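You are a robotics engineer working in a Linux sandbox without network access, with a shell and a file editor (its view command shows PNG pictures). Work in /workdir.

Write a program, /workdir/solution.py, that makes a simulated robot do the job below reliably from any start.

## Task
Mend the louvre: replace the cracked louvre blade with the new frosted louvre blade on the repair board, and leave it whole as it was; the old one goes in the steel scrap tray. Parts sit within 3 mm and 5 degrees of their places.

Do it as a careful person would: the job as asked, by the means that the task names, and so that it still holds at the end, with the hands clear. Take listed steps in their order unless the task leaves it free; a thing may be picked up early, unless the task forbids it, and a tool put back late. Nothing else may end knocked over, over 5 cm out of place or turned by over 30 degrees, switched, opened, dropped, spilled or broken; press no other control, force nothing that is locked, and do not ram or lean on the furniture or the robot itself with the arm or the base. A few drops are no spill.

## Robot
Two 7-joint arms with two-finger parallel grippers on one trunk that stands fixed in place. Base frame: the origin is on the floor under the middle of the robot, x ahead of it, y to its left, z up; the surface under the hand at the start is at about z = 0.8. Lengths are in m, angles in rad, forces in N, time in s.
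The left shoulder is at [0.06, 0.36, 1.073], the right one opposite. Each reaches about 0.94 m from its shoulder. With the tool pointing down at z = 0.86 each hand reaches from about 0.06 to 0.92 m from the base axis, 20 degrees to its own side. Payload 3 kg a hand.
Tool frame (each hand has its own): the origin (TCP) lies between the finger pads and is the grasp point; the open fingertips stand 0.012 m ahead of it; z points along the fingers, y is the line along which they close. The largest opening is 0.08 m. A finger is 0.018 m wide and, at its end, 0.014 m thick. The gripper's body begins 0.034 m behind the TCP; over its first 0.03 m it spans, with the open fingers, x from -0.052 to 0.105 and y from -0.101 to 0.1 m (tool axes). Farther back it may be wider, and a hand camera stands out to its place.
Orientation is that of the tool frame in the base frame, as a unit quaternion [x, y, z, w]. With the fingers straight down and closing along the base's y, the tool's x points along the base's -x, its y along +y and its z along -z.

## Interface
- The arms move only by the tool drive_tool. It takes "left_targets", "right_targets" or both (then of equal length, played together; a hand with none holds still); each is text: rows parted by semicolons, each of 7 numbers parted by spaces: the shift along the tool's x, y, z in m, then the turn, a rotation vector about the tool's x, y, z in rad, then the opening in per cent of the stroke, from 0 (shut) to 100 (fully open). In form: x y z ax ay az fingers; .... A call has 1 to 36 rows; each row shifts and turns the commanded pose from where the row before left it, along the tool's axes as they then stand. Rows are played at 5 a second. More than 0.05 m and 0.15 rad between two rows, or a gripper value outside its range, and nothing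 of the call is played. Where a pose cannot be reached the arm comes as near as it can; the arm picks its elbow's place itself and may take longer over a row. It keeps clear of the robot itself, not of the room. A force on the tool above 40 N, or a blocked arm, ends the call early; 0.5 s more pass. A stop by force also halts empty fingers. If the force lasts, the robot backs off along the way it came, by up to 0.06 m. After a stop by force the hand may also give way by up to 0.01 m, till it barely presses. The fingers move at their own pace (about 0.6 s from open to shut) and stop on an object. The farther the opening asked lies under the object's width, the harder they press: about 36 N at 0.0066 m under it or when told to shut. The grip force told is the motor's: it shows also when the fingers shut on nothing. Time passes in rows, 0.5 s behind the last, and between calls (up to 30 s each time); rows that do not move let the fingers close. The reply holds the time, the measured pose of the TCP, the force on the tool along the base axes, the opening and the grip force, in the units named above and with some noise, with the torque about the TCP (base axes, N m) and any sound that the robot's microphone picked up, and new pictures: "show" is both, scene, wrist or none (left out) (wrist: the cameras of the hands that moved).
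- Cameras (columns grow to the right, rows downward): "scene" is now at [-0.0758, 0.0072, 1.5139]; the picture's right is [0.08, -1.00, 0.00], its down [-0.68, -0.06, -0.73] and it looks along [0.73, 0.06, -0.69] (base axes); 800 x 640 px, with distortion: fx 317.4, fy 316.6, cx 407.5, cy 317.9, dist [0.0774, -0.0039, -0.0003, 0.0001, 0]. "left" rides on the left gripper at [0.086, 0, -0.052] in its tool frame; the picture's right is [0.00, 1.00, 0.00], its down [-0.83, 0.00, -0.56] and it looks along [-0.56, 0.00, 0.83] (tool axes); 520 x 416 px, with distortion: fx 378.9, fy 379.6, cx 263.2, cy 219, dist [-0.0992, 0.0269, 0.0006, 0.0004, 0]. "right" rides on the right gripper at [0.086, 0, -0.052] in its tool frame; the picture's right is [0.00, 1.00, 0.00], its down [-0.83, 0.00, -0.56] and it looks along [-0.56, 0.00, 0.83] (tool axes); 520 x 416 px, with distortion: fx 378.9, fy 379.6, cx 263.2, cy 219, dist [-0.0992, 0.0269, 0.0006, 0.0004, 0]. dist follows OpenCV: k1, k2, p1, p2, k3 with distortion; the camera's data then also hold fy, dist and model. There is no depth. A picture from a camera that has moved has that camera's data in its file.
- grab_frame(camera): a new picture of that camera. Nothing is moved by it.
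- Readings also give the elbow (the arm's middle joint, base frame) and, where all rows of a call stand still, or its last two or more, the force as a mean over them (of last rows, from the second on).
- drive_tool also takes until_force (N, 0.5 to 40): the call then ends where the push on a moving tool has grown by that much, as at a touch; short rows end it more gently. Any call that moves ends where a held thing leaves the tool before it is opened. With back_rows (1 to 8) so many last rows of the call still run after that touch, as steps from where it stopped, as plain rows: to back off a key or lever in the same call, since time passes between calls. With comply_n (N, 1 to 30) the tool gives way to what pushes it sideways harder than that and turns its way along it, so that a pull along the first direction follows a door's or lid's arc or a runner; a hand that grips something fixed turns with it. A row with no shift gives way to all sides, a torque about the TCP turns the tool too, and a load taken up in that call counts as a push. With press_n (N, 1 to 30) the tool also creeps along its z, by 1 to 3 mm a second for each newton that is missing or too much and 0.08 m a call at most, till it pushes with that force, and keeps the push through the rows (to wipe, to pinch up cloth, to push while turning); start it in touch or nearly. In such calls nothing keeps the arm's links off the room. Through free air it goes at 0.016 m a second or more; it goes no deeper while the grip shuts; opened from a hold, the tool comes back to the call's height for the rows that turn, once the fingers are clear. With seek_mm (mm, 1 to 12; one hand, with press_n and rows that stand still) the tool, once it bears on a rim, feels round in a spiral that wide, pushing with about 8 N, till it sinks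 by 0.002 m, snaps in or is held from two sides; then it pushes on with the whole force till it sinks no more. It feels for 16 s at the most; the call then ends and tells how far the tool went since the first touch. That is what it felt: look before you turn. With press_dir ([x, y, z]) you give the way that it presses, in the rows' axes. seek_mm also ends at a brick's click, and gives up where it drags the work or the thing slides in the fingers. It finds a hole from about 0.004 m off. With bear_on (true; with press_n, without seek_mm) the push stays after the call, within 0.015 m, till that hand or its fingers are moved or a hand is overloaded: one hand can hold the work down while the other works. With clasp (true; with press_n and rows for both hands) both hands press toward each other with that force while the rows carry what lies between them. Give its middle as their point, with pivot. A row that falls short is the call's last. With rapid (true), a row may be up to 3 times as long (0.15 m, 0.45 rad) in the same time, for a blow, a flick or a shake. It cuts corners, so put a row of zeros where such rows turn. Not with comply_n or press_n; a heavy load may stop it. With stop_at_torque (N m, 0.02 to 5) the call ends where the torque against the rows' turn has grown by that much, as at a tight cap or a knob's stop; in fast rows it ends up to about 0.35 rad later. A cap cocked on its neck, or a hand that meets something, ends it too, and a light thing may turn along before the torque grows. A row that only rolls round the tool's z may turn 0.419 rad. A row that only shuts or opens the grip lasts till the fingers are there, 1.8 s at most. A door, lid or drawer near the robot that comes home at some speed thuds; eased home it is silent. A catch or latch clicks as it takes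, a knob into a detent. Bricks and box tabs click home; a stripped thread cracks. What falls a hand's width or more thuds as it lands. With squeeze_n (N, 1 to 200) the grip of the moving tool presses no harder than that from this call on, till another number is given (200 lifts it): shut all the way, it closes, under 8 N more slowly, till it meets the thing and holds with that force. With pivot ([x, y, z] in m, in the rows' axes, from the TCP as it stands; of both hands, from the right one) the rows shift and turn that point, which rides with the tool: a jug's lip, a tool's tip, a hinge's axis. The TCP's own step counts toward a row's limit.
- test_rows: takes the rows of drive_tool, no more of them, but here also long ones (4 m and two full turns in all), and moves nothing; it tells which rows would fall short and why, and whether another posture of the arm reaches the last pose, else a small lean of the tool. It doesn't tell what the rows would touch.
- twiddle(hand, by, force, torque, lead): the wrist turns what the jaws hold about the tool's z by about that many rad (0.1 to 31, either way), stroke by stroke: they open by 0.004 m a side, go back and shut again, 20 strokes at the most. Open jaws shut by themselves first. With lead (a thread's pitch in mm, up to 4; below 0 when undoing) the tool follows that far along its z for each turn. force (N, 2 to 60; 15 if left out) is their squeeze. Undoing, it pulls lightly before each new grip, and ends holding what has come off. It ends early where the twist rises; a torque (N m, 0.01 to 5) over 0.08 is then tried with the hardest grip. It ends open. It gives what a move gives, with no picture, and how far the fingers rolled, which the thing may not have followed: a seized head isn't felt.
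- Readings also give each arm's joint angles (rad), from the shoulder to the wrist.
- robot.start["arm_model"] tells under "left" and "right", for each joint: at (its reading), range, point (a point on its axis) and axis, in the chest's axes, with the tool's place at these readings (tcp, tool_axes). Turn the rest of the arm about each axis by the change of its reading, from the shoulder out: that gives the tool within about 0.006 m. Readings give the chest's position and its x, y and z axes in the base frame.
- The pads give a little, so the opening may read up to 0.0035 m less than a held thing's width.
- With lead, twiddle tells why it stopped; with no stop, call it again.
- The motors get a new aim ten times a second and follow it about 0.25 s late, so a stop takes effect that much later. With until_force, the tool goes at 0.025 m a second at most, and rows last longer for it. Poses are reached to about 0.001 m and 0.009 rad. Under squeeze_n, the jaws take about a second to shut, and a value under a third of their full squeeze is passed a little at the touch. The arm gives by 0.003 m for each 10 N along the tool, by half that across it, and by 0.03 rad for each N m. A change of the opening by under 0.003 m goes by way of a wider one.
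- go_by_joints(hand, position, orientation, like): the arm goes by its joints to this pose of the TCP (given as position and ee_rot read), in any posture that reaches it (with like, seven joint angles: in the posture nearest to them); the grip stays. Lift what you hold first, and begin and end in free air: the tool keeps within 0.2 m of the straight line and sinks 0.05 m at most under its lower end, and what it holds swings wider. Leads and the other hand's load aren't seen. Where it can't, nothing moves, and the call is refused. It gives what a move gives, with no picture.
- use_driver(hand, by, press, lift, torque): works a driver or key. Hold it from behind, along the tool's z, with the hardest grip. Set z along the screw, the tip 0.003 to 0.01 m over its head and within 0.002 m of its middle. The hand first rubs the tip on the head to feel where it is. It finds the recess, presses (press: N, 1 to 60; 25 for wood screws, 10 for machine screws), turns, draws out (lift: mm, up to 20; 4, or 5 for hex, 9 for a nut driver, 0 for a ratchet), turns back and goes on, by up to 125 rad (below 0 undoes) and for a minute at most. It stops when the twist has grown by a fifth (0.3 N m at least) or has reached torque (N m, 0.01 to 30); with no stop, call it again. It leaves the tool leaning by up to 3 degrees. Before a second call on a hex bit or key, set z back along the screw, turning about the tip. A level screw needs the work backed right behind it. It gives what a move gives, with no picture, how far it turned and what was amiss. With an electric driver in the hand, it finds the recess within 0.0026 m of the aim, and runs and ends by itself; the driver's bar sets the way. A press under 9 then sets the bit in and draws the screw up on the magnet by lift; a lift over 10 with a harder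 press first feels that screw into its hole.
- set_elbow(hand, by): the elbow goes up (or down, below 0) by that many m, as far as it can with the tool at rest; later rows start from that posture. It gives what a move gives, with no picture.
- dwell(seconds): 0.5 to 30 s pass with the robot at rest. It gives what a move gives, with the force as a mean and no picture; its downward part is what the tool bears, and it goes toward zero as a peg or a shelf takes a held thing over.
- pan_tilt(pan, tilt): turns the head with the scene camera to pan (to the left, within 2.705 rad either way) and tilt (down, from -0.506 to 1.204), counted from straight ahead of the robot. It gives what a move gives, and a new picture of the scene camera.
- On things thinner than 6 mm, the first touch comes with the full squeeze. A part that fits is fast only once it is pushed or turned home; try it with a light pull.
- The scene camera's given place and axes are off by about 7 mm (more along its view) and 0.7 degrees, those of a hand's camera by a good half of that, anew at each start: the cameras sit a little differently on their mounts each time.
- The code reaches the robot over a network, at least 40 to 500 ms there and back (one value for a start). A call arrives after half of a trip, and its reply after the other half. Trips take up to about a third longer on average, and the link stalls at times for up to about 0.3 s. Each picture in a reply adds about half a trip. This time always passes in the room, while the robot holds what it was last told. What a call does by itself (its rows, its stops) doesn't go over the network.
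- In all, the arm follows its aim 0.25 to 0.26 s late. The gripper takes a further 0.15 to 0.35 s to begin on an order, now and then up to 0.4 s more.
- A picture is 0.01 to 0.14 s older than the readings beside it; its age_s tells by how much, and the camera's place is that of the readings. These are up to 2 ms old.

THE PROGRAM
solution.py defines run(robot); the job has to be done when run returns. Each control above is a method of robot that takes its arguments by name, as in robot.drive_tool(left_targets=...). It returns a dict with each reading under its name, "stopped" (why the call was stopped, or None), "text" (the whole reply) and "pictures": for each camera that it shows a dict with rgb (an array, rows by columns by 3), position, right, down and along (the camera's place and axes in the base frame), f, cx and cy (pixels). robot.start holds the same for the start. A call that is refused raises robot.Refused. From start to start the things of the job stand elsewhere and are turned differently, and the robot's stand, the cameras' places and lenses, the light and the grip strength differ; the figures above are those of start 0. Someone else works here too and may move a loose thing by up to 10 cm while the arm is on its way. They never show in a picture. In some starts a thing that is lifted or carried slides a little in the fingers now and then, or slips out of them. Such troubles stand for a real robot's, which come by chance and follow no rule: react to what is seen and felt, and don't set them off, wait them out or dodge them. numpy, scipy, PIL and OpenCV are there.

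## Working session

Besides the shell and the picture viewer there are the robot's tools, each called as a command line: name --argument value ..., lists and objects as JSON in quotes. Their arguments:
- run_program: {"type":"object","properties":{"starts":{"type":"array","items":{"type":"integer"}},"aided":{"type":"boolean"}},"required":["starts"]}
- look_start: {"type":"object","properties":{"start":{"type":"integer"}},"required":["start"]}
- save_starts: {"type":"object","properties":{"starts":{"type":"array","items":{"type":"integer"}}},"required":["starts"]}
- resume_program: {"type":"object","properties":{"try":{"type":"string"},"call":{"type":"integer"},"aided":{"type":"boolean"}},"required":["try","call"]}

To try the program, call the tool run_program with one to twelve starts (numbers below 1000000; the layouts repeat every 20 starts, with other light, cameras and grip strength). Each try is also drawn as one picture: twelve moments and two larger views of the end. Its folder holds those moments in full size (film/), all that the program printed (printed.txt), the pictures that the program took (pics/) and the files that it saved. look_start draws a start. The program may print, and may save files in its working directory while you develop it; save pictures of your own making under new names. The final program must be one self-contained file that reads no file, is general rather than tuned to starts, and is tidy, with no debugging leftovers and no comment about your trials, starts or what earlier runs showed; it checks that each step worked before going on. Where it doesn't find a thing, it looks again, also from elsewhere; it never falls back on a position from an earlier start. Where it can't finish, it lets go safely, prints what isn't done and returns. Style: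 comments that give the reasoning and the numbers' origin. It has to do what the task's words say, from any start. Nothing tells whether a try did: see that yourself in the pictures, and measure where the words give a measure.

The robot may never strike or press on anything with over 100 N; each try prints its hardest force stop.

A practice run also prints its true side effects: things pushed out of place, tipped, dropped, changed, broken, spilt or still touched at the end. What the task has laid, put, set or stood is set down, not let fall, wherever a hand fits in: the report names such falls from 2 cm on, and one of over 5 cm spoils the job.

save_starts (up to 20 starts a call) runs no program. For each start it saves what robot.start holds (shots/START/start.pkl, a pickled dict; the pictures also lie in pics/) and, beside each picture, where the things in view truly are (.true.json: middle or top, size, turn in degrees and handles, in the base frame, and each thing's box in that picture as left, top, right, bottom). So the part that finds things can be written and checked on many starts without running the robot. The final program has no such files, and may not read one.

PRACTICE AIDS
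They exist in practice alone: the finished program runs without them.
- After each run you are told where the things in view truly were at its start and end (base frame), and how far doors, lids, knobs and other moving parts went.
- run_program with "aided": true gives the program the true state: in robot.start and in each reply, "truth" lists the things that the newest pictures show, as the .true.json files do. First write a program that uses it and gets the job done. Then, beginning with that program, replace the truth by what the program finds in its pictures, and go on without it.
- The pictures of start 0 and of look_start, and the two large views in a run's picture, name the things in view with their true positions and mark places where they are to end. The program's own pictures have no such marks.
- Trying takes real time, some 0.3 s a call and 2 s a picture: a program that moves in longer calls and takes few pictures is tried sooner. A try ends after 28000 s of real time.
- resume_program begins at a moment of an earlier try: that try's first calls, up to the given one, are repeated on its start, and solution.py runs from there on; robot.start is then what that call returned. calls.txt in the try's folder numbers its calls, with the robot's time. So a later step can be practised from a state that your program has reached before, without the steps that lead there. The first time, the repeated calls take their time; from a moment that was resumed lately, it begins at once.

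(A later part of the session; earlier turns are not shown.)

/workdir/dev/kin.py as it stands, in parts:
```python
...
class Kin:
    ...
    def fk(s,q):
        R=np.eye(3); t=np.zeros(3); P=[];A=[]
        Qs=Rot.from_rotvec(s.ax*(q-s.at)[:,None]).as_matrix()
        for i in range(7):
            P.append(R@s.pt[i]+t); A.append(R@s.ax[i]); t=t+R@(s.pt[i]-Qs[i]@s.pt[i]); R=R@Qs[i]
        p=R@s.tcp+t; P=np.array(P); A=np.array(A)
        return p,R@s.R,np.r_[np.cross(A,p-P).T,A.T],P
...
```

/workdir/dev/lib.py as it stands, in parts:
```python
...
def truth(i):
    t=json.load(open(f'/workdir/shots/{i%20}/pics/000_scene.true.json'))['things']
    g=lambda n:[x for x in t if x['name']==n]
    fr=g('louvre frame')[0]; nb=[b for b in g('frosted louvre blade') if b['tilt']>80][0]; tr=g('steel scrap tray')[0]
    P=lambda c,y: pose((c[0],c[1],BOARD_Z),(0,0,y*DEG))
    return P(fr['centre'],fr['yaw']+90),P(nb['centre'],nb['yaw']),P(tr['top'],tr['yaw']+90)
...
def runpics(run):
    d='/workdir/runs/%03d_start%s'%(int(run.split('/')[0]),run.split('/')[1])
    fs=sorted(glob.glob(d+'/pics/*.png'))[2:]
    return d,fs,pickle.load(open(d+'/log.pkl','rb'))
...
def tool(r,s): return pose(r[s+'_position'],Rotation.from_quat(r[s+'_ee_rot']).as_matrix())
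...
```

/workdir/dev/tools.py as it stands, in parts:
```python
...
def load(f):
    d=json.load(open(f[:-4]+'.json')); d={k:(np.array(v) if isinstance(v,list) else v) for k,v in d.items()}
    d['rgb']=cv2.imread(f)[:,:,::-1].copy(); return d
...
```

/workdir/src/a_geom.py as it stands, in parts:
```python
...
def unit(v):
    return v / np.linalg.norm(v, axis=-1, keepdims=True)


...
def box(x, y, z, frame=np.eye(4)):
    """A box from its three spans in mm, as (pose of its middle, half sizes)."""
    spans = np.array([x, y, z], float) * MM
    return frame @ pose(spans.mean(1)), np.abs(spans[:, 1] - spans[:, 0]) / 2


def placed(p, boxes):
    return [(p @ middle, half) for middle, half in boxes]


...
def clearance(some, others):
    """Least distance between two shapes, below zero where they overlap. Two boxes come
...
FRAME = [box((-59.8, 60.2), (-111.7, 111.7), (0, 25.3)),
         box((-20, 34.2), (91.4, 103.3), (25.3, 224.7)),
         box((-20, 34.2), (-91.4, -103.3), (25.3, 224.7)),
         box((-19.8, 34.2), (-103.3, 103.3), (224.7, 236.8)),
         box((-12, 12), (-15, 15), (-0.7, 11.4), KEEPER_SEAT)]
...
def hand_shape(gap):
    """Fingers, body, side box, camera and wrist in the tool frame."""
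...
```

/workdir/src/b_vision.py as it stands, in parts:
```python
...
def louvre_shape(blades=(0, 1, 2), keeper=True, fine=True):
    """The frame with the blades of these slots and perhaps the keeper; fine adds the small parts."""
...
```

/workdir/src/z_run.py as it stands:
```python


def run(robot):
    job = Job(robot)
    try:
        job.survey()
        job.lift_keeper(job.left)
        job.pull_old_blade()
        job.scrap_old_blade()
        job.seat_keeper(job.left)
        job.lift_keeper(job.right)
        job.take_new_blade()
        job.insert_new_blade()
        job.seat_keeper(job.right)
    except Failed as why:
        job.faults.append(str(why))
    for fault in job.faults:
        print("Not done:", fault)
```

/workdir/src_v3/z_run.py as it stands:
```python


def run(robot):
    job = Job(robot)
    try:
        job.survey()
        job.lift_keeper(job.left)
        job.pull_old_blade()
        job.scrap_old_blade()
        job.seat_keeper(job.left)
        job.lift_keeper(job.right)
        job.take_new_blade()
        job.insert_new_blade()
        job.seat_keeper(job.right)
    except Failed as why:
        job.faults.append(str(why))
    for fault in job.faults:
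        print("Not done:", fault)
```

View /workdir/runs/014_start47/film.png

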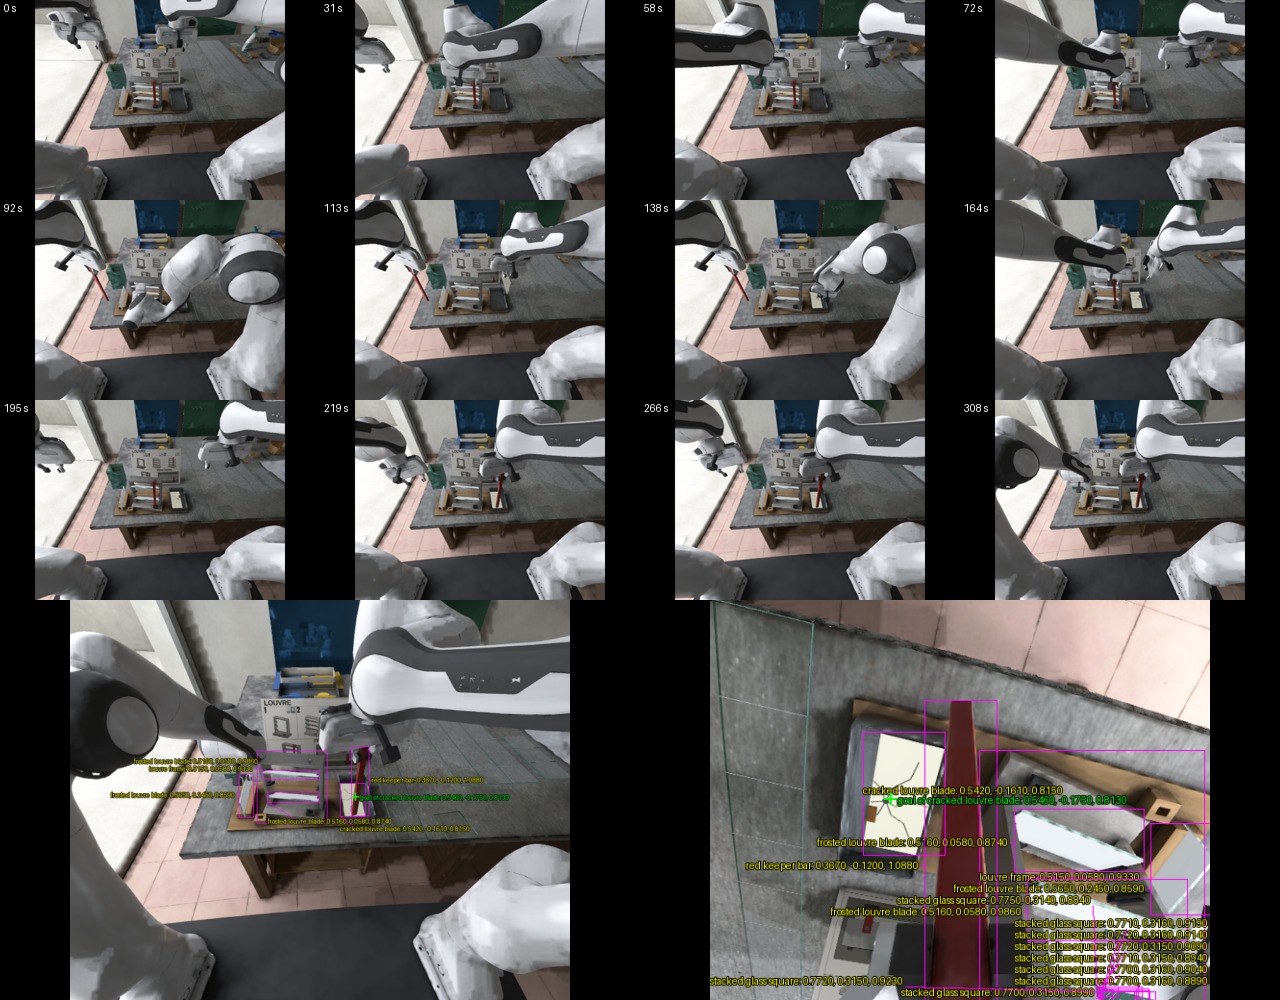

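```bash
cd /workdir/runs; for s in 30 42 49; do echo "== $s"; grep -E "take_new|TRUTH louvre" 014_start$s/dbg.txt | sed -E 's/take_new_blade/tnb/' | cut -c1-170; done
```

```text
== 30
   TRUTH louvre frame [339.  -6. -99.]
#90 t191.5 tnb:1010 l rows 7 at [ 286.   242.9 1079.8] err [-1.5 -0.3 -1.  -1.7 -1.7 -1.5] F [0.1, -0.5, -0.3] gap 0.0798 q [ 0.8 -1.1 -0.5  2.9 -0.2  1.3  0.7] 
   fit tnb:1011/see_new_blade:960 ['l19'] 4 at [358.84 176.88 809.35] 2.44 moved [-0.4  2.1 -0.   0.1  0.1 -1.1] sup [0.82] 0.1s
   find20 tnb:1011/see_new_blade:960 ['l19'] 4 at [358.85 176.87 809.3 ] 2.44 moved [-0.4  2.1 -0.1  0.2  0.2 -1.1] sup [0.83] 1.1s
   find0 tnb:1011/see_new_blade:967 ['l19'] 1 at [358.98 176.91 857.37] 105.68 moved [ 0.  -0.1  0.  -1.1 -1.4  0.3] sup [0.91] 0.4s
   fit tnb:1011/see_new_blade:969 ['l19'] 3 at [358.75 176.84 809.35] 2.39 moved [-0.1 -0.  -0.1  0.1 -0.1 -0.9] sup [0.77] 0.1s
   fit tnb:1011/see_new_blade:969 ['l19'] 1 at [358.97 176.91 857.37] 105.11 moved [ 0.  -0.1  0.  -1.1 -1.5  0.3] sup [0.91] 0.1s
#93 t200.1 tnb:1020 l rows 12 at [279.7 173.9 927.5] err [-0.9  0.4 -0.1 -0.1  4.  -0.3] F [-0.4, -0.4, -0.2] gap 0.0253 q [-0.4 -1.4  1.3  2.9  1.3  1.5 -0.1] 
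   fit tnb:1021/still_there:976 ['l20'] 4 at [359.24 177.35 808.58] 2.63 moved [ 0.5  0.5 -0.8 -1.2  2.3  4.1] sup [0.81] 0.1s
#96 t202.3 tnb:1021 l rows 2 at [278.8 174.  918.8] err [-0.   0.5 -0.4 -0.1  4.  -0.3] F [0.3, 0.4, 0.0] gap 0.0253 q [-0.4 -1.4  1.3  2.9  1.3  1.5 -0.1] 
#97 t203.3 tnb:1021 l rows 2 at [278.9 174.  918.9] err [-0.1  0.5 -0.5 -0.1  4.  -0.3] F [-0.9, 0.8, -0.1] gap 0.0253 q [-0.4 -1.4  1.3  2.9  1.3  1.5 -0.1] 
#98 t206.5 tnb:1021 l rows 13 at [278.4 173.6 882.4] err [ 0.4  0.1 -0.  -0.1  4.  -0.3] F [0.3, 0.3, 0.0] gap 0.0253 q [-0.4 -1.4  1.5  2.9  1.4  1.4 -0.1] 
#99 t208.2 tnb:1021 l rows 4 at [278.4 173.5 882.5] err [ 0.4  0.  -0.1 -0.1  4.  -0.3] F [-0.3, -0.1, 1.3] gap 0.005 q [-0.4 -1.4  1.5  2.9  1.4  1.4 -0.1] 
#100 t210.0 tnb:1021 l rows 6 at [251.5 172.8 882.3] err [-0.7  0.4  1.1 -0.1  4.  -0.3] F [-0.5, 0.3, 0.3] gap 0.005 q [-0.2 -1.4  1.4  3.   1.4  1.4 -0.1] 
#101 t211.8 tnb:1021 l rows 4 at [251.5 172.8 882.3] err [-0.7  0.4  1.1 -0.1  4.  -0.3] F [-0.5, -0.3, 0.6] gap 0.0247 q [-0.2 -1.4  1.4  3.   1.4  1.4 -0.1] 
#102 t212.9 tnb:1021 l rows 3 at [279.2 174.  880.6] err [-0.4  0.5  1.8 -0.1  4.  -0.3] F [0.2, -0.4, -0.5] gap 0.0247 q [-0.4 -1.4  1.5  2.9  1.4  1.4 -0.1] 
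#103 t214.7 tnb:1021 l rows 4 at [279.1 174.  880.5] err [-0.3  0.5  1.9 -0.1  4.  -0.3] F [-0.4, 0.2, 0.4] gap 0.005 q [-0.4 -1.4  1.5  2.9  1.4  1.4 -0.1] 
#104 t216.5 tnb:1021 l rows 6 at [252.3 172.8 882.2] err [-0.7  0.4  1.2 -0.2  8.  -0.3] F [-0.8, 0.4, -2.1] gap 0.005 q [-0.2 -1.4  1.4  3.   1.4  1.4 -0.1] 
#105 t218.2 tnb:1021 l rows 4 at [252.3 172.8 882.2] err [-0.7  0.4  1.2 -0.2  8.  -0.3] F [0.5, 1.3, 0.5] gap 0.025 q [-0.2 -1.4  1.4  3.   1.4  1.4 -0.1] 
#106 t219.4 tnb:1021 l rows 3 at [278.9 173.4 881.7] err [-0.1 -0.1  0.7 -0.1  6.  -0.3] F [-0.5, 1.1, 0.3] gap 0.025 q [-0.4 -1.4  1.5  2.9  1.4  1.4 -0.1] 
#107 t221.2 tnb:1021 l rows 4 at [278.8 173.4 881.7] err [ 0.  -0.1  0.7 -2.1  6.  -2.3] F [0.0, 0.7, -0.1] gap 0.0049 q [-0.4 -1.4  1.5  2.9  1.4  1.4 -0.1] 
#108 t223.1 tnb:1026 l rows 7 at [277.7 174.1 926.7] err [ 1.1  0.6  0.7 -0.1  6.  -0.3] F [-0.3, -0.2, -2.1] gap 0.0049 q [-0.4 -1.4  1.3  2.9  1.3  1.5 -0.1] 
#109 t226.7 tnb:1027 l rows 15 at [ 228.3  202.8 1081.3] err [-0.7  1.4  1.1  1.9  4.  -2.3] F [-0.7, 1.0, -1.9] gap 0.0049 q [-0.3 -1.5  0.7  2.8  0.7  1.8 -0. ] 
   TRUTH louvre frame [340. -19. -98.]
== 42
   TRUTH louvre frame [422.  75. -87.]
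#99 t228.8 tnb:1010 l rows 7 at [ 346.7  299.5 1078.1] err [-1.6  1.3  0.2  3.5  4.9 -3.2] F [0.0, -0.5, -0.1] gap 0.0796 q [ 0.8 -1.  -0.7  2.7 -0.2  1.3  0.5] 
   fit tnb:1011/see_new_blade:960 ['l21'] 4 at [422.76 230.35 809.36] 4.43 moved [ -0.6  -3.1  -0.   -0.2   0.  -10. ] sup [0.32] 0.1s
   find20 tnb:1011/see_new_blade:960 ['l21'] 4 at [416.93 230.1  809.31] 4.65 moved [-6.5 -2.9 -0.1 -0.5  0.2 -6.2] sup [0.73] 1.0s
   find0 tnb:1011/see_new_blade:967 ['l21'] 1 at [417.03 230.19 857.36] -90.13 moved [ 0.  -0.1  0.1 -0.7  4.6  0.4] sup [0.72] 0.5s
   fit tnb:1011/see_new_blade:969 ['l21'] 3 at [416.85 229.81 809.38] 4.64 moved [-0.1 -0.3 -0.   0.2 -0.1 -0.1] sup [0.77] 0.1s
   fit tnb:1011/see_new_blade:969 ['l21'] 1 at [417.03 230.18 857.36] -89.96 moved [ 0.  -0.1  0.1 -0.8  4.8  0.4] sup [0.71] 0.1s
#102 t237.4 tnb:1020 l rows 12 at [337.1 221.8 925.1] err [ 0.1 -2.1  2.3  5.9  2.2  2.9] F [1.2, -0.5, -0.3] gap 0.0252 q [ 1.  -0.6 -0.6  3.  -0.5  0.7  0.9] 
   fit tnb:1021/still_there:976 ['l22'] 4 at [417.3  230.44 809.35] 4.61 moved [ 0.5  0.6 -0.1  8.6  2.9 -0.5] sup [0.74] 0.1s
#105 t240.5 tnb:1021 l rows 2 at [337.4 221.9 916.3] err [-0.2 -2.   2.1  5.9  2.2  2.9] F [1.0, -0.5, 0.2] gap 0.0252 q [ 1.  -0.5 -0.6  3.  -0.5  0.7  0.9] 
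#106 t241.7 tnb:1021 l rows 2 at [336.7 224.6 918.2] err [ 0.3  0.7  0.2 -2.  -0.1  2.9] F [-0.2, -0.3, 0.9] gap 0.0252 q [ 0.9 -0.5 -0.6  3.  -0.5  0.7  0.9] 
#107 t244.9 tnb:1021 l rows 12 at [338.2 225.  882.1] err [-1.2  1.   0.3 -2.  -0.1  2.9] F [0.6, -0.2, 0.2] gap 0.0252 q [ 1.  -0.4 -0.7  3.  -0.5  0.5  0.9] 
#108 t246.9 tnb:1021 l rows 4 at [338.2 224.6 882.2] err [-1.2  0.6  0.2  2.   0.1  4.9] F [1.1, -1.5, 0.3] gap 0.0046 q [ 1.  -0.4 -0.7  3.  -0.5  0.5  0.9] 
#109 t248.9 tnb:1021 l rows 6 at [310.9 222.6 883.1] err [-1.8  0.8  0.3 -0.2  6.   4.9] F [1.4, -1.6, -1.3] gap 0.0046 q [ 1.2 -0.5 -0.9  3.  -0.8  0.6  1.1] 
#110 t250.8 tnb:1021 l rows 4 at [310.8 223.  884. ] err [-1.7  1.2 -0.6 -6.  -0.2  2.9] F [0.1, 0.5, -0.4] gap 0.0246 q [ 1.2 -0.5 -0.9  3.  -0.8  0.6  1.1] 
#111 t252.2 tnb:1021 l rows 3 at [338.1 225.3 881.6] err [-1.1  1.3  0.8 -6.1  1.8  2.9] F [-1.0, 0.2, 0.2] gap 0.0246 q [ 1.2 -0.5 -1.   3.  -0.7  0.6  1. ] 
#112 t254.2 tnb:1021 l rows 4 at [338.2 224.7 881.6] err [-1.2  0.7  0.8 -0.  -0.   4.9] F [-0.7, -3.1, 0.5] gap 0.0049 q [ 1.2 -0.5 -1.   3.  -0.7  0.6  1. ] 
#113 t256.3 tnb:1021 l rows 6 at [311.2 222.6 884.5] err [-1.3  0.8 -1.1 -2.1  1.9  4.9] F [-0.1, -2.8, -1.5] gap 0.0049 q [ 1.2 -0.5 -0.9  3.  -0.8  0.6  1.1] 
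#114 t258.3 tnb:1021 l rows 4 at [311.2 222.6 884.5] err [-1.3  0.8 -1.1 -2.1  1.9  4.9] F [0.9, -0.2, 0.0] gap 0.0248 q [ 1.2 -0.5 -0.9  3.  -0.8  0.6  1.1] 
#115 t259.7 tnb:1021 l rows 3 at [339.8 224.9 883.3] err [-2.8  0.8 -0.9 -2.2  3.9  4.9] F [-0.3, 0.8, -0.2] gap 0.0248 q [ 1.2 -0.5 -1.   3.  -0.7  0.6  1. ] 
#116 t261.9 tnb:1021 l rows 4 at [339.6 224.7 883.2] err [-2.6  0.6 -0.8 -0.1  2.   4.9] F [1.1, -2.2, 0.4] gap 0.0048 q [ 1.2 -0.5 -1.   3.  -0.7  0.6  1. ] 
#117 t264.1 tnb:1026 l rows 7 at [338.4 225.7 927.4] err [-1.5  1.7 -0.  -4.2  3.8  4.9] F [-1.1, -0.5, -1.1] gap 0.0048 q [ 1.1 -0.7 -0.9  2.9 -0.7  0.8  1. ] 
#118 t267.9 tnb:1027 l rows 15 at [ 285.4  250.5 1080.9] err [-0.7  0.7  1.5 -4.  -0.2  2.9] F [0.4, -1.0, -1.6] gap 0.0048 q [ 1.  -1.1 -0.5  2.8 -0.4  1.4  1. ] 
   TRUTH louvre frame [422.  71. -86.]
== 49
   TRUTH louvre frame [ 437.  -24. -107.]
#93 t208.8 tnb:1010 l rows 6 at [ 397.8  238.2 1079.4] err [ 0.2 -0.6 -0.3 -3.4 -3.8  1.7] F [0.2, -1.1, -1.3] gap 0.0796 q [ 0.6 -0.6 -0.3  2.6  0.2  1.2  0.2] 
   fit tnb:1011/see_new_blade:960 ['l20'] 4 at [469.59 167.5  809.4 ] -0.6 moved [ -0.3   0.   -0.    0.   -0.  -10.4] sup [0.05] 0.1s
   find20 tnb:1011/see_new_blade:960 ['l20'] 4 at [460.98 154.06 809.32] -2.3 moved [ -9.  -13.4  -0.1  -0.6  -0.1 -40.2] sup [0.91] 0.9s
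   find0 tnb:1011/see_new_blade:967 ['l20'] 1 at [460.88 154.26 857.39] -91.11 moved [ 0.   0.1  0.2  0.5  4.2 -0.1] sup [0.96] 0.4s
   fit tnb:1011/see_new_blade:969 ['l20'] 3 at [461.02 153.57 809.38] -2.33 moved [ 0.1 -0.5 -0.   0.1 -0.1 -0.5] sup [0.89] 0.1s
   fit tnb:1011/see_new_blade:969 ['l20'] 1 at [460.88 154.26 857.39] -91.31 moved [ 0.   0.1  0.2  0.4  4.2 -0.1] sup [0.96] 0.1s
#96 t216.4 tnb:1020 l rows 12 at [397.9 156.7 928.5] err [-1.8 -0.3 -1.1 -2.   2.   1.3] F [0.1, -0.4, 0.3] gap 0.025 q [ 0.6 -0.2 -0.   2.7 -0.   0.6  0.5] 
   fit tnb:1021/still_there:976 ['l21'] 4 at [461.69 153.27 808.14] -2.47 moved [ 0.7 -0.3 -1.3 -5.7 -9.2 -2.5] sup [0.65] 0.1s
#99 t219.0 tnb:1021 l rows 2 at [396.8 157.1 919.7] err [-0.7  0.1 -1.3 -2.   2.   1.3] F [0.8, 0.4, -0.4] gap 0.025 q [ 0.6 -0.2 -0.   2.7 -0.   0.6  0.5] 
#100 t220.0 tnb:1021 l rows 2 at [395.8 156.9 918.6] err [ 0.3 -0.2 -0.2 -2.   2.   1.3] F [0.2, 0.0, -0.3] gap 0.025 q [ 0.6 -0.2 -0.   2.7 -0.   0.6  0.5] 
#101 t223.3 tnb:1021 l rows 13 at [396.2 157.1 881. ] err [-0.1  0.   1.4 -2.   2.   1.3] F [-1.1, -0.2, -0.2] gap 0.025 q [ 0.6 -0.1 -0.   2.7 -0.   0.5  0.5] 
#102 t225.2 tnb:1021 l rows 4 at [396.1 157.  881. ] err [ 0.  -0.1  1.4 -2.   0.   1.3] F [-0.3, -0.6, 0.0] gap 0.0047 q [ 0.6 -0.1 -0.   2.8 -0.   0.5  0.5] 
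#103 t227.0 tnb:1021 l rows 6 at [367.8 158.1 882.4] err [ 0.3 -0.1  1.  -1.9  6.   1.3] F [-0.4, -0.2, -2.3] gap 0.0047 q [ 0.6 -0.1  0.   2.8  0.   0.5  0.5] 
#104 t229.1 tnb:1021 l rows 4 at [367.8 158.2 882.8] err [ 0.3 -0.   0.6 -2.   0.   3.3] F [-0.5, 0.4, -0.1] gap 0.0249 q [ 0.6 -0.1  0.   2.8  0.   0.5  0.5] 
#105 t230.4 tnb:1021 l rows 3 at [395.5 157.7 881.5] err [ 0.6  0.6  0.9 -2.   0.   1.3] F [0.1, 0.2, -0.4] gap 0.0249 q [ 0.6 -0.1 -0.   2.8 -0.   0.5  0.5] 
#106 t232.2 tnb:1021 l rows 4 at [395.4 157.3 881.5] err [ 0.7  0.2  0.9  2.  -0.   1.3] F [-0.4, -1.1, 1.1] gap 0.0048 q [ 0.6 -0.1 -0.   2.8  0.   0.5  0.5] 
#107 t234.9 tnb:1021 l rows 6 at [368.7 158.2 882.7] err [0.6 0.  0.7 0.  2.  3.3] F [-0.3, -0.3, 0.5] gap 0.0048 q [ 0.6 -0.1  0.   2.8  0.   0.5  0.5] 
#108 t237.3 tnb:1021 l rows 4 at [368.7 158.2 882.7] err [ 0.6  0.   0.7 -2.   2.   3.3] F [0.7, 0.2, 0.0] gap 0.0248 q [ 0.6 -0.1  0.   2.8  0.   0.5  0.5] 
#109 t238.6 tnb:1021 l rows 3 at [395.7 157.6 882.9] err [ 0.4  0.5 -0.5  0.1  4.   1.3] F [-0.1, -0.1, -0.1] gap 0.0248 q [ 0.6 -0.1 -0.   2.8  0.   0.5  0.5] 
#110 t240.5 tnb:1021 l rows 4 at [395.6 157.2 882.8] err [ 0.5  0.1 -0.4  0.   2.   3.3] F [0.7, -0.6, -0.3] gap 0.0045 q [ 0.6 -0.1 -0.   2.8  0.   0.5  0.5] 
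#111 t242.5 tnb:1026 l rows 7 at [396.6 156.9 927.1] err [-0.5 -0.1  0.3  0.1  4.   3.3] F [1.1, 0.3, -1.3] gap 0.0045 q [ 0.6 -0.2 -0.1  2.7 -0.   0.6  0.5] 
#112 t246.4 tnb:1027 l rows 16 at [ 332.1  189.  1081.3] err [ 0.3 -0.7  1.1  0.1  4.   1.3] F [0.3, -0.1, -1.3] gap 0.0045 q [ 0.6 -0.7 -0.   2.7 -0.   1.2  0.5] 
   TRUTH louvre frame [ 436.  -27. -106.]
```

```bash
cd /workdir/dev; cat kin.py; cat dry.py; cat dry_patch.py; python3 -c "
import pickle
r=pickle.load(open('/workdir/shots/1/start.pkl','rb'));print(r['arm_model']['left'])"
```

```text
import numpy as np, pickle, json
from scipy.spatial.transform import Rotation as Rot
np.set_printoptions(suppress=True,precision=2,linewidth=160)
def Rz(a): return Rot.from_rotvec([0,0,a]).as_matrix()
def Ry(a): return Rot.from_rotvec([0,a,0]).as_matrix()
def Rx(a): return Rot.from_rotvec([a,0,0]).as_matrix()
class Kin:
    def __init__(s,start,n):
        m=start['arm_model'][n]; s.at=np.array(m['at']); s.lim=np.array(m['range']); s.pt=np.array(m['point'])+start['chest position']; s.ax=np.array(m['axis']); s.ax/=np.linalg.norm(s.ax,axis=1)[:,None]
        s.tcp=np.array(m['tcp'])+start['chest position']; s.R=np.array(m['tool_axes']).T
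    def fk(s,q):
        R=np.eye(3); t=np.zeros(3); P=[];A=[]
        Qs=Rot.from_rotvec(s.ax*(q-s.at)[:,None]).as_matrix()
        for i in range(7):
            P.append(R@s.pt[i]+t); A.append(R@s.ax[i]); t=t+R@(s.pt[i]-Qs[i]@s.pt[i]); R=R@Qs[i]
        p=R@s.tcp+t; P=np.array(P); A=np.array(A)
        return p,R@s.R,np.r_[np.cross(A,p-P).T,A.T],P
    def ik(s,p,R,q,N=80):
        q=np.array(q,float); mid=s.lim.mean(1); half=(s.lim[:,1]-s.lim[:,0])/2
        for it in range(N):
            a,B,J,P=s.fk(q); e=np.r_[p-a,Rot.from_matrix(R@B.T).as_rotvec()]
            Ji=J.T@np.linalg.inv(J@J.T+1e-3*np.eye(6)); z=(q-mid)/half
            dq=Ji@e+(np.eye(7)-Ji@J)@(-0.5*z**3)*(it<N*0.7); dq*=min(1,0.4/np.abs(dq).max()); q=np.clip(q+dq,s.lim[:,0],s.lim[:,1])
        return q,np.linalg.norm(e),np.min(np.minimum(q-s.lim[:,0],s.lim[:,1]-q)),P
def layout(i):
    t=json.load(open(f'/workdir/shots/{i}/pics/000_scene.true.json'))['things']
    g=lambda n:[x for x in t if x['name']==n]
    fr=g('louvre frame')[0]; nb=[b for b in g('frosted louvre blade') if b['tilt']>80][0]; tr=g('steel scrap tray')[0]
    return np.array(fr['centre'])*[1,1,0],np.radians(fr['yaw']+90),np.array(nb['centre']),np.radians(nb['yaw']),np.array(tr['top']),np.radians(tr['yaw']+90)
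def axes(z,y):
    z=np.array(z,float);y=np.array(y,float); return np.array([np.cross(y,z),y,z]).T
if __name__=='__main__':
    st=pickle.load(open('/workdir/shots/0/start.pkl','rb'))
    c,s_=np.cos(np.radians(35)),np.sin(np.radians(35))
    for n in('left','right'):
        K=Kin(st,n)
        for sg in(1,-1):
            print(n,'camera','left' if sg>0 else 'right')
            for i in(0,1,4,6,10,11,13,14,15,17,18):
                C,yaw,*_=layout(i); F=Rz(yaw); R=F@axes([c,0,-s_],[sg*s_,0,sg*c]); o=F@[-c,0,s_]
                best=None
                for q7 in(-2.5,-0.8,1):
                  for q1 in(-1,0,1):
                    q0=K.at.copy(); q0[6]=q7; q0[0]=q1;q0[2]=-q1
                    r=K.ik(C+[0,0,.93]+0.12*o,R,q0)
                    if r[1]<2e-3 and(best is None or r[2]>best[2]): best=r
                if best is None: print(i,'none'); continue
                r2=K.ik(C+[0,0,.93]+0.03*o,R,best[0])
                print(i,best[0],round(best[2],2),'elbow',best[3][3],'wrist',best[3][4],'|',r2[0],round(r2[2],2))
# dry run of the motions on true layouts, printing small clearances
from lib import *
import lib, kin
exec(open('/workdir/src/z_run.py').read(),lib.__dict__)
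class R:
    class Refused(Exception): pass
    def __init__(s,i): s.start=pickle.load(open(f'/workdir/shots/{i}/start.pkl','rb'))
def where():
    f=sys._getframe(2); n=[]
    while f:
        if isinstance(f.f_locals.get('self'),lib.Job): n.append(f'{f.f_code.co_name}:{f.f_lineno}')
        f=f.f_back
    return n[-1]
def segd(a,b,c,d):
    t=np.linspace(0,1,12)[:,None]; return np.linalg.norm((a+t*(b-a))[:,None]-(c+t*(d-c))[None],axis=2).min()
def fast(some,others):
    A=[b for b in some if any(np.linalg.norm(b[0][:3,3]-o[0][:3,3])<np.linalg.norm(b[1])+np.linalg.norm(o[1])+0.03 for o in others)]
    B=[o for o in others if any(np.linalg.norm(b[0][:3,3]-o[0][:3,3])<np.linalg.norm(b[1])+np.linalg.norm(o[1])+0.03 for b in A)]
    if not(A and B): return 1
    least=1
    for f,g in((A,B),(B,A)):
        pts=np.vstack([apply(m,UNIT(h)) for m,h in f])
        for m,h in g:
            o=np.abs((pts-m[:3,3])@m[:3,:3])-h; least=min(least,(np.linalg.norm(np.maximum(o,0),axis=1)+np.minimum(o.max(1),0)).min())
    return least
_U={}
def UNIT(h):
    k=tuple(np.round(h,5))
    if k not in _U: _U[k]=edge_points([(np.eye(4),h)],0.006)[0]
    return _U[k]
res={}
for i in [int(a) for a in sys.argv[1:]] or range(20):
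    fr,rk,tr=truth(i); robot=R(i); J=[None]; Q={}; K={n:kin.Kin(robot.start,n) for n in('left','right')}
    P={}
    for n in K: Q[n]=K[n].at.copy(); P[n]=K[n].fk(Q[n])[3]
    def play(h,steps,**o):
        j=J[0]; oth=j.left if h is j.right else j.right; w=where()
        def rec(k,v,lim):
            if v<lim: d=res.setdefault((w,h.side[0],k),{}); d[i]=min(d.get(i,9),v)
        prev=h.aim
        for k,(g,op) in enumerate(steps):
            big=difference(prev,g)[0]>0.008 or difference(prev,g)[1]>0.05 or k==len(steps)-1
            if not big: continue
            prev=g
            gap=max(op,h.width if h.load else 0); sh=placed(g,hand_shape(gap)); ld=placed(g@h.grip,h.load)
            lou=placed(fr,louvre_shape(j.blades,j.keeper_in,False)); rack=placed(rk,RACK+RACK_BLOCK+(placed(RACK_SEAT,BLADE) if not J[1] else [])); tray=placed(tr,TRAY)
            bench=[box((-300,300),(-400,400),(-20,0),fr)]
            rec('body-louvre',fast(sh[4:],lou),0.008); rec('body-rest',fast(sh[4:],rack+tray+bench),0.010)
            rec('fing',fast(sh[:4],lou+rack+tray),0.004)
            if ld: rec('load',fast(ld,lou+rack+tray),0.008); rec('load-hand',fast(ld,oth.shape+placed(oth.held,oth.load)),0.015)
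            rec('hands',fast(sh,oth.shape),0.03)
            if oth.load: rec('hand-oload',fast(sh,placed(oth.held,oth.load)),0.015)
            q,e,m,Pn=K[h.side].ik(g[:3,3],g[:3,:3],Q[h.side],16); Q[h.side]=q; P[h.side]=Pn
            rec('ik',-e,-0.003)
            a,b=P['left'],P['right']
            rec('arms',min(segd(a[x],a[y],b[u],b[v]) for x,y in((3,4),(4,6)) for u,v in((3,4),(4,6)))-0.15,0.02)
        h.aim,h.opening=steps[-1]; h.pose=h.aim; h.gap=max(h.opening,h.width if h.load else 0)
    def take(h,shape,place,width):
        h.load,h.grip,h.width=shape,inv(h.pose)@place,width; h.gap=width
        if h.side=='left' and shape is lib.BLADE: J[1]=True
        return True
    lib.Hand.play=play; lib.Hand.take=take
    lib.spot_louvre=lambda v:fr; lib.search=lambda *a,**k:rk; lib.fit=lambda v,t,m,*a,**k:m
    lib.Job.look=lambda s,h:None
    lib.Job.locate=lambda s,v,b,g,name,*a,**k:{'louvre':fr,'tray':tr,'rack':rk}[name]
    if hasattr(lib,'DRY'): pass
    init=lib.Job.__dict__.get('_i',lib.Job.__init__); lib.Job._i=init
    def ini(s,r): init(s,r); J[:]=[s,False]
    lib.Job.__init__=ini
    exec(open('/workdir/dev/dry_patch.py').read())
    lib.run(robot)
src=''.join(open(f).read() for f in sorted(glob.glob('/workdir/src/[a-y]_*.py'))).split('\n')
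for k,d in sorted(res.items(),key=lambda r:int(r[0][0].split(':')[1])):
    v=np.array(list(d.values()))
    if k[2] in('fing','hand-oload') and np.ptp(v)<0.002 and len(d)>1: continue
    print(*k,{i:round(v*1e3) for i,v in d.items()},'|',src[int(k[0].split(':')[1])-1].strip()[:50])
lib.search=lambda *a,**k:[rk]
def _find(v,t,*a,**k):
    if len(t.boxes)>5: t.pose=fr
    return 1
lib.find=_find
lib.hand_eye=lambda v,p:(fr,{})
lib.spot_tray=lambda *a:tr
lib.cracked_slot=lambda *a:int(__import__('os').environ.get('SLOT',1))
lib.Job.measure=lambda s,h:None
lib.Job.sits=lambda *a:True
lib.Job.locate=lambda s,v,b,g,*a,**k:fr if len(b)>8 else rk
def _fingers(h,op,squeeze=200): play(h,[(h.aim,op)]); h.gap=max(op,0.005)
lib.Hand.fingers=_fingers
lib.off_centre=lambda *a:0
lib.Job.still_there=lambda *a:True
{'at': [0.39514, -0.04887, 0.10647, 1.64829, 0.00506, 1.54182, 0.50143], 'range': [[-2.86234, 2.86234], [-1.72788, 1.72788], [-2.86234, 2.86234], [0.10472, 3.03687], [-2.86234, 2.86234], [-0.57596, 3.12414], [-3.64774, 2.07694]], 'point': [[0.06, 0.36, 0.0], [0.06, 0.36, 0.0], [0.0457, 0.366, 0.3156], [0.118, 0.3263, 0.3196], [0.4564, 0.1403, 0.391], [0.4564, 0.1403, 0.391], [0.5336, 0.098, 0.284]], 'axis': [[0.0, 0.0, -1.0], [0.385, 0.9229, 0.0], [0.0452, -0.0188, -0.9988], [0.4808, 0.8768, 0.0052], [-0.8765, 0.4805, 0.0289], [0.4807, 0.8769, 0.0001], [-0.0001, 0.0, 1.0]], 'slides': [False, False, False, False, False, False, False], 'tcp': [0.5336, 0.098, 0.184], 'tool_axes': [[-1.0, 0.0, -0.0001], [0.0, 1.0, 0.0], [0.0001, 0.0, -1.0]]}
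```

```bash
cd /workdir/dev; cat > arm.py <<'E'
from lib import *
import kin
def cyl(c,a,r,t0,t1,n=24):
    a=unit(a); u=unit(np.cross(a,[0.3,0.5,0.81])); v=np.cross(a,u); ang=np.arange(n)*2*np.pi/n
    return np.vstack([c+t*a+r*(np.cos(ang)[:,None]*u+np.sin(ang)[:,None]*v) for t in np.linspace(t0,t1,max(2,int(abs(t1-t0)/0.01)+1))])
def links(K,q,side):
    p,R,J,P=K.fk(np.array(q)); A=J[3:].T; W=P[4]; fore=A[4]*np.sign(A[4]@(P[3]-W)); z=R[:,2]
    off=unit((P[6]-W)-z*((P[6]-W)@z))      # from wrist centre to tool axis
    left=np.cross(-z,off); s=left*(-1 if side=='left' else 1)
    out={'plate':np.vstack([cyl(W+fore*d,s,0.047,0.05,0.125) for d in np.arange(0,0.11,0.02)]+[cyl(W+fore*d,s,0.047,0.05-0.5*(d-0.1),0.125-0.6*(d-0.1)) for d in np.arange(0.12,0.23,0.02)]),
         'fore':cyl(W,fore,0.057,0.18,0.38),'l6':np.vstack([cyl(W,s,0.048,-0.048,0.05),cyl(W+off*0.088,z,0.045,-0.08,0.1)])}
    return out,W,P[3],s
def dist(pts,boxes):
    least=1
    for m,h in boxes:
        o=np.abs((pts-m[:3,3])@m[:3,:3])-h; least=min(least,(np.linalg.norm(np.maximum(o,0),axis=1)+np.minimum(o.max(1),0)).min())
    return least
PIN=[box((-6,0),(-65,-59),(236,249))]
if __name__=='__main__':
  for run in sys.argv[1:]:
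    d,fs,(log,fits)=runpics(run); K={s:kin.Kin(log[0],s) for s in('left','right')}; fr=truth(int(run.split('/')[1]))[0]; B=placed(fr,FRAME+PIN); out=[]; last={}
    for n,r in enumerate(log):
        if 'left_position' not in r: continue
        for s in K:
            q=r[s+'_joint angles']; L,W,E,sd=links(K[s],q,s); c={k:dist(v,B) for k,v in L.items()}; k=min(c,key=c.get)
            if c[k]<0.03 and abs(last.get(s,1)-c[k])>0.004: out.append('%d%s %s %.0f'%(n,s[0],k,c[k]*1e3))
            if abs(last.get(s,1)-c[k])>0.004: last[s]=c[k]
    print(run,' | '.join(out))
E
OMP_NUM_THREADS=1 python3 arm.py 14/{40,41,42,43,44,45,46,47,48,49,30,51} 13/{30,33,38}
```

```text
14/40 
14/41 
14/42 102l l6 30 | 115l l6 29
14/43 
14/44 
14/45 
14/46 
14/47 98l plate 4 | 109l plate 4 | 120l plate 3 | 131l plate 4
14/48 
14/49 
14/30 
14/51 
13/30 
13/33 
13/38 
```

```bash
cd /workdir/runs; grep -A8 -E "take_new_blade:1027" 014_start30/dbg.txt | cut -c1-200; grep -E "^(109|110|93)" 014_start30/calls.txt | cut -c1-300; python3 - <<'E'
import pickle
for s in (30,42,49):
    log,f=pickle.load(open(f'/workdir/runs/014_start{s}/log.pkl','rb'))
    print(s,[(n,[t['centre'][:2] for t in r['truth'] if t['name']=='louvre frame']) for n,r in enumerate(log) if r.get('truth') and r['pictures'] and 88<n<125])
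E
cd ../dev; cat > t24.py <<'E'
from lib import *
for run,n0,n1 in (('14/30',90,110),('14/42',99,119),('14/49',93,113),('14/51',90,110),('14/45',90,110)):
    d,fs,(log,fits)=runpics(run); fr=truth(int(run.split('/')[1]))[0]; B=placed(fr,louvre_shape((0,2),False)); out=[]
    for n in range(n0,n1+1):
        r=log[n]
        if 'left_position' not in r: continue
        sh=placed(tool(r,'left'),hand_shape(r['left_finger_gap'])); c=[clearance([b],B) for b in sh]; k=int(np.argmin(c)); out.append('%d:%d %.0f'%(n,k,c[k]*1e3))
    print(run,' | '.join(out))
E
OMP_NUM_THREADS=1 python3 t24.py
```

```text
#109 t226.7 take_new_blade:1027 l rows 15 at [ 228.3  202.8 1081.3] err [-0.7  1.4  1.1  1.9  4.  -2.3] F [-0.7, 1.0, -1.9] gap 0.0049 q [-0.3 -1.5  0.7  2.8  0.7  1.8 -0. ] 
#110 t231.9 insert_new_blade:1035 l rows 23 at [ 243.9   34.8 1003. ] err [ 0.9  0.4  0.5  2.4  6.2 -5.8] F [-0.2, -0.1, -1.2] gap 0.0049 q [ 0.2 -1.5  1.6  2.9  1.1  0.6 -1. ] 
   pic 21 ['right'] call 112
   fit insert_new_blade:1036/measure:775 ['r21'] 20 at [337.86  -6.48 809.33] -9.13 moved [-1.   0.  -0.1  0.2 -0.  -0.5] sup [0.73] 0.2s
   pic 22 ['left'] call 114
   find20 insert_new_blade:1036/measure:780 ['r21'] 1 at [ 242.82   32.65 1003.04] -98.67 moved [ 2.3 -0.9 -0.2 -1.3 -1.1  3.2] sup [0.86] 0.8s
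   fit insert_new_blade:1036/measure:780 ['l22', 'r21'] 20 at [338.74  -6.52 809.35] -9.1 moved [ 0.9  0.1 -0.  -0.1 -1.4  0.7] sup [0.81, 0.73] 0.4s
   fit insert_new_blade:1036/measure:780 ['l22', 'r21'] 1 at [ 243.46   32.83 1002.73] -98.87 moved [-0.3  0.7 -0.1 -2.1 -0.4 -3.8] sup [0.71, 0.85] 0.4s
#115 t237.3 insert_new_blade:1038 l rows 6 at [262.7  33.  988.2] err [-0.1 -0.6  0.5  1.   0.6  1.1] F [0.8, -0.1, -2.2] gap 0.0049 q [ 0.1 -1.4  1.7  2.9  1.2  0.5 -1.1] 
93 200.1 s drive_tool
109 226.7 s drive_tool
110 231.9 s drive_tool
30 [(92, [[0.339, -0.006]]), (95, [[0.339, -0.006]]), (112, [[0.339, -0.006]]), (114, [[0.339, -0.006]]), (117, [[0.339, -0.006]]), (119, [[0.339, -0.006]])]
42 [(92, [[0.422, 0.075]]), (101, [[0.422, 0.075]]), (104, [[0.422, 0.075]]), (121, [[0.422, 0.075]]), (123, [[0.422, 0.075]])]
49 [(95, [[0.437, -0.024]]), (98, [[0.437, -0.024]]), (115, [[0.437, -0.024]]), (117, [[0.437, -0.024]]), (120, [[0.437, -0.024]]), (122, [[0.437, -0.024]])]
14/30 90:2 104 | 91:2 104 | 93:4 11 | 94:4 11 | 96:4 12 | 97:4 12 | 98:4 23 | 99:4 23 | 100:4 44 | 101:4 44 | 102:4 21 | 103:4 21 | 104:4 43 | 105:4 43 | 106:4 22 | 107:4 22 | 108:4 13 | 109:4 107 | 110:0 46
14/42 99:2 85 | 100:2 85 | 102:7 10 | 103:7 10 | 105:7 10 | 106:7 12 | 107:7 10 | 108:7 11 | 109:7 28 | 110:7 28 | 111:7 10 | 112:7 10 | 113:7 28 | 114:7 28 | 115:7 9 | 116:7 9 | 117:7 10 | 118:4 108 | 119:0 48
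14/49 93:2 116 | 94:2 117 | 96:4 10 | 97:4 10 | 99:4 11 | 100:4 12 | 101:4 21 | 102:4 21 | 103:7 42 | 104:7 42 | 105:4 22 | 106:4 22 | 107:7 42 | 108:7 42 | 109:4 23 | 110:4 23 | 111:4 11 | 112:4 119 | 113:0 49
14/51 90:2 106 | 91:2 106 | 93:4 10 | 94:4 10 | 96:4 10 | 97:4 8 | 98:4 21 | 99:4 21 | 100:7 38 | 101:7 38 | 102:4 22 | 103:4 22 | 104:7 37 | 105:7 37 | 106:4 20 | 107:4 20 | 108:4 9 | 109:4 112 | 110:0 46
14/45 90:2 109 | 91:2 109 | 93:4 13 | 94:4 13 | 96:4 13 | 97:4 13 | 98:7 18 | 99:7 18 | 100:7 35 | 101:7 34 | 102:7 18 | 103:7 18 | 104:7 35 | 105:7 35 | 106:7 19 | 107:7 19 | 108:4 14 | 109:4 123 | 110:0 49
```

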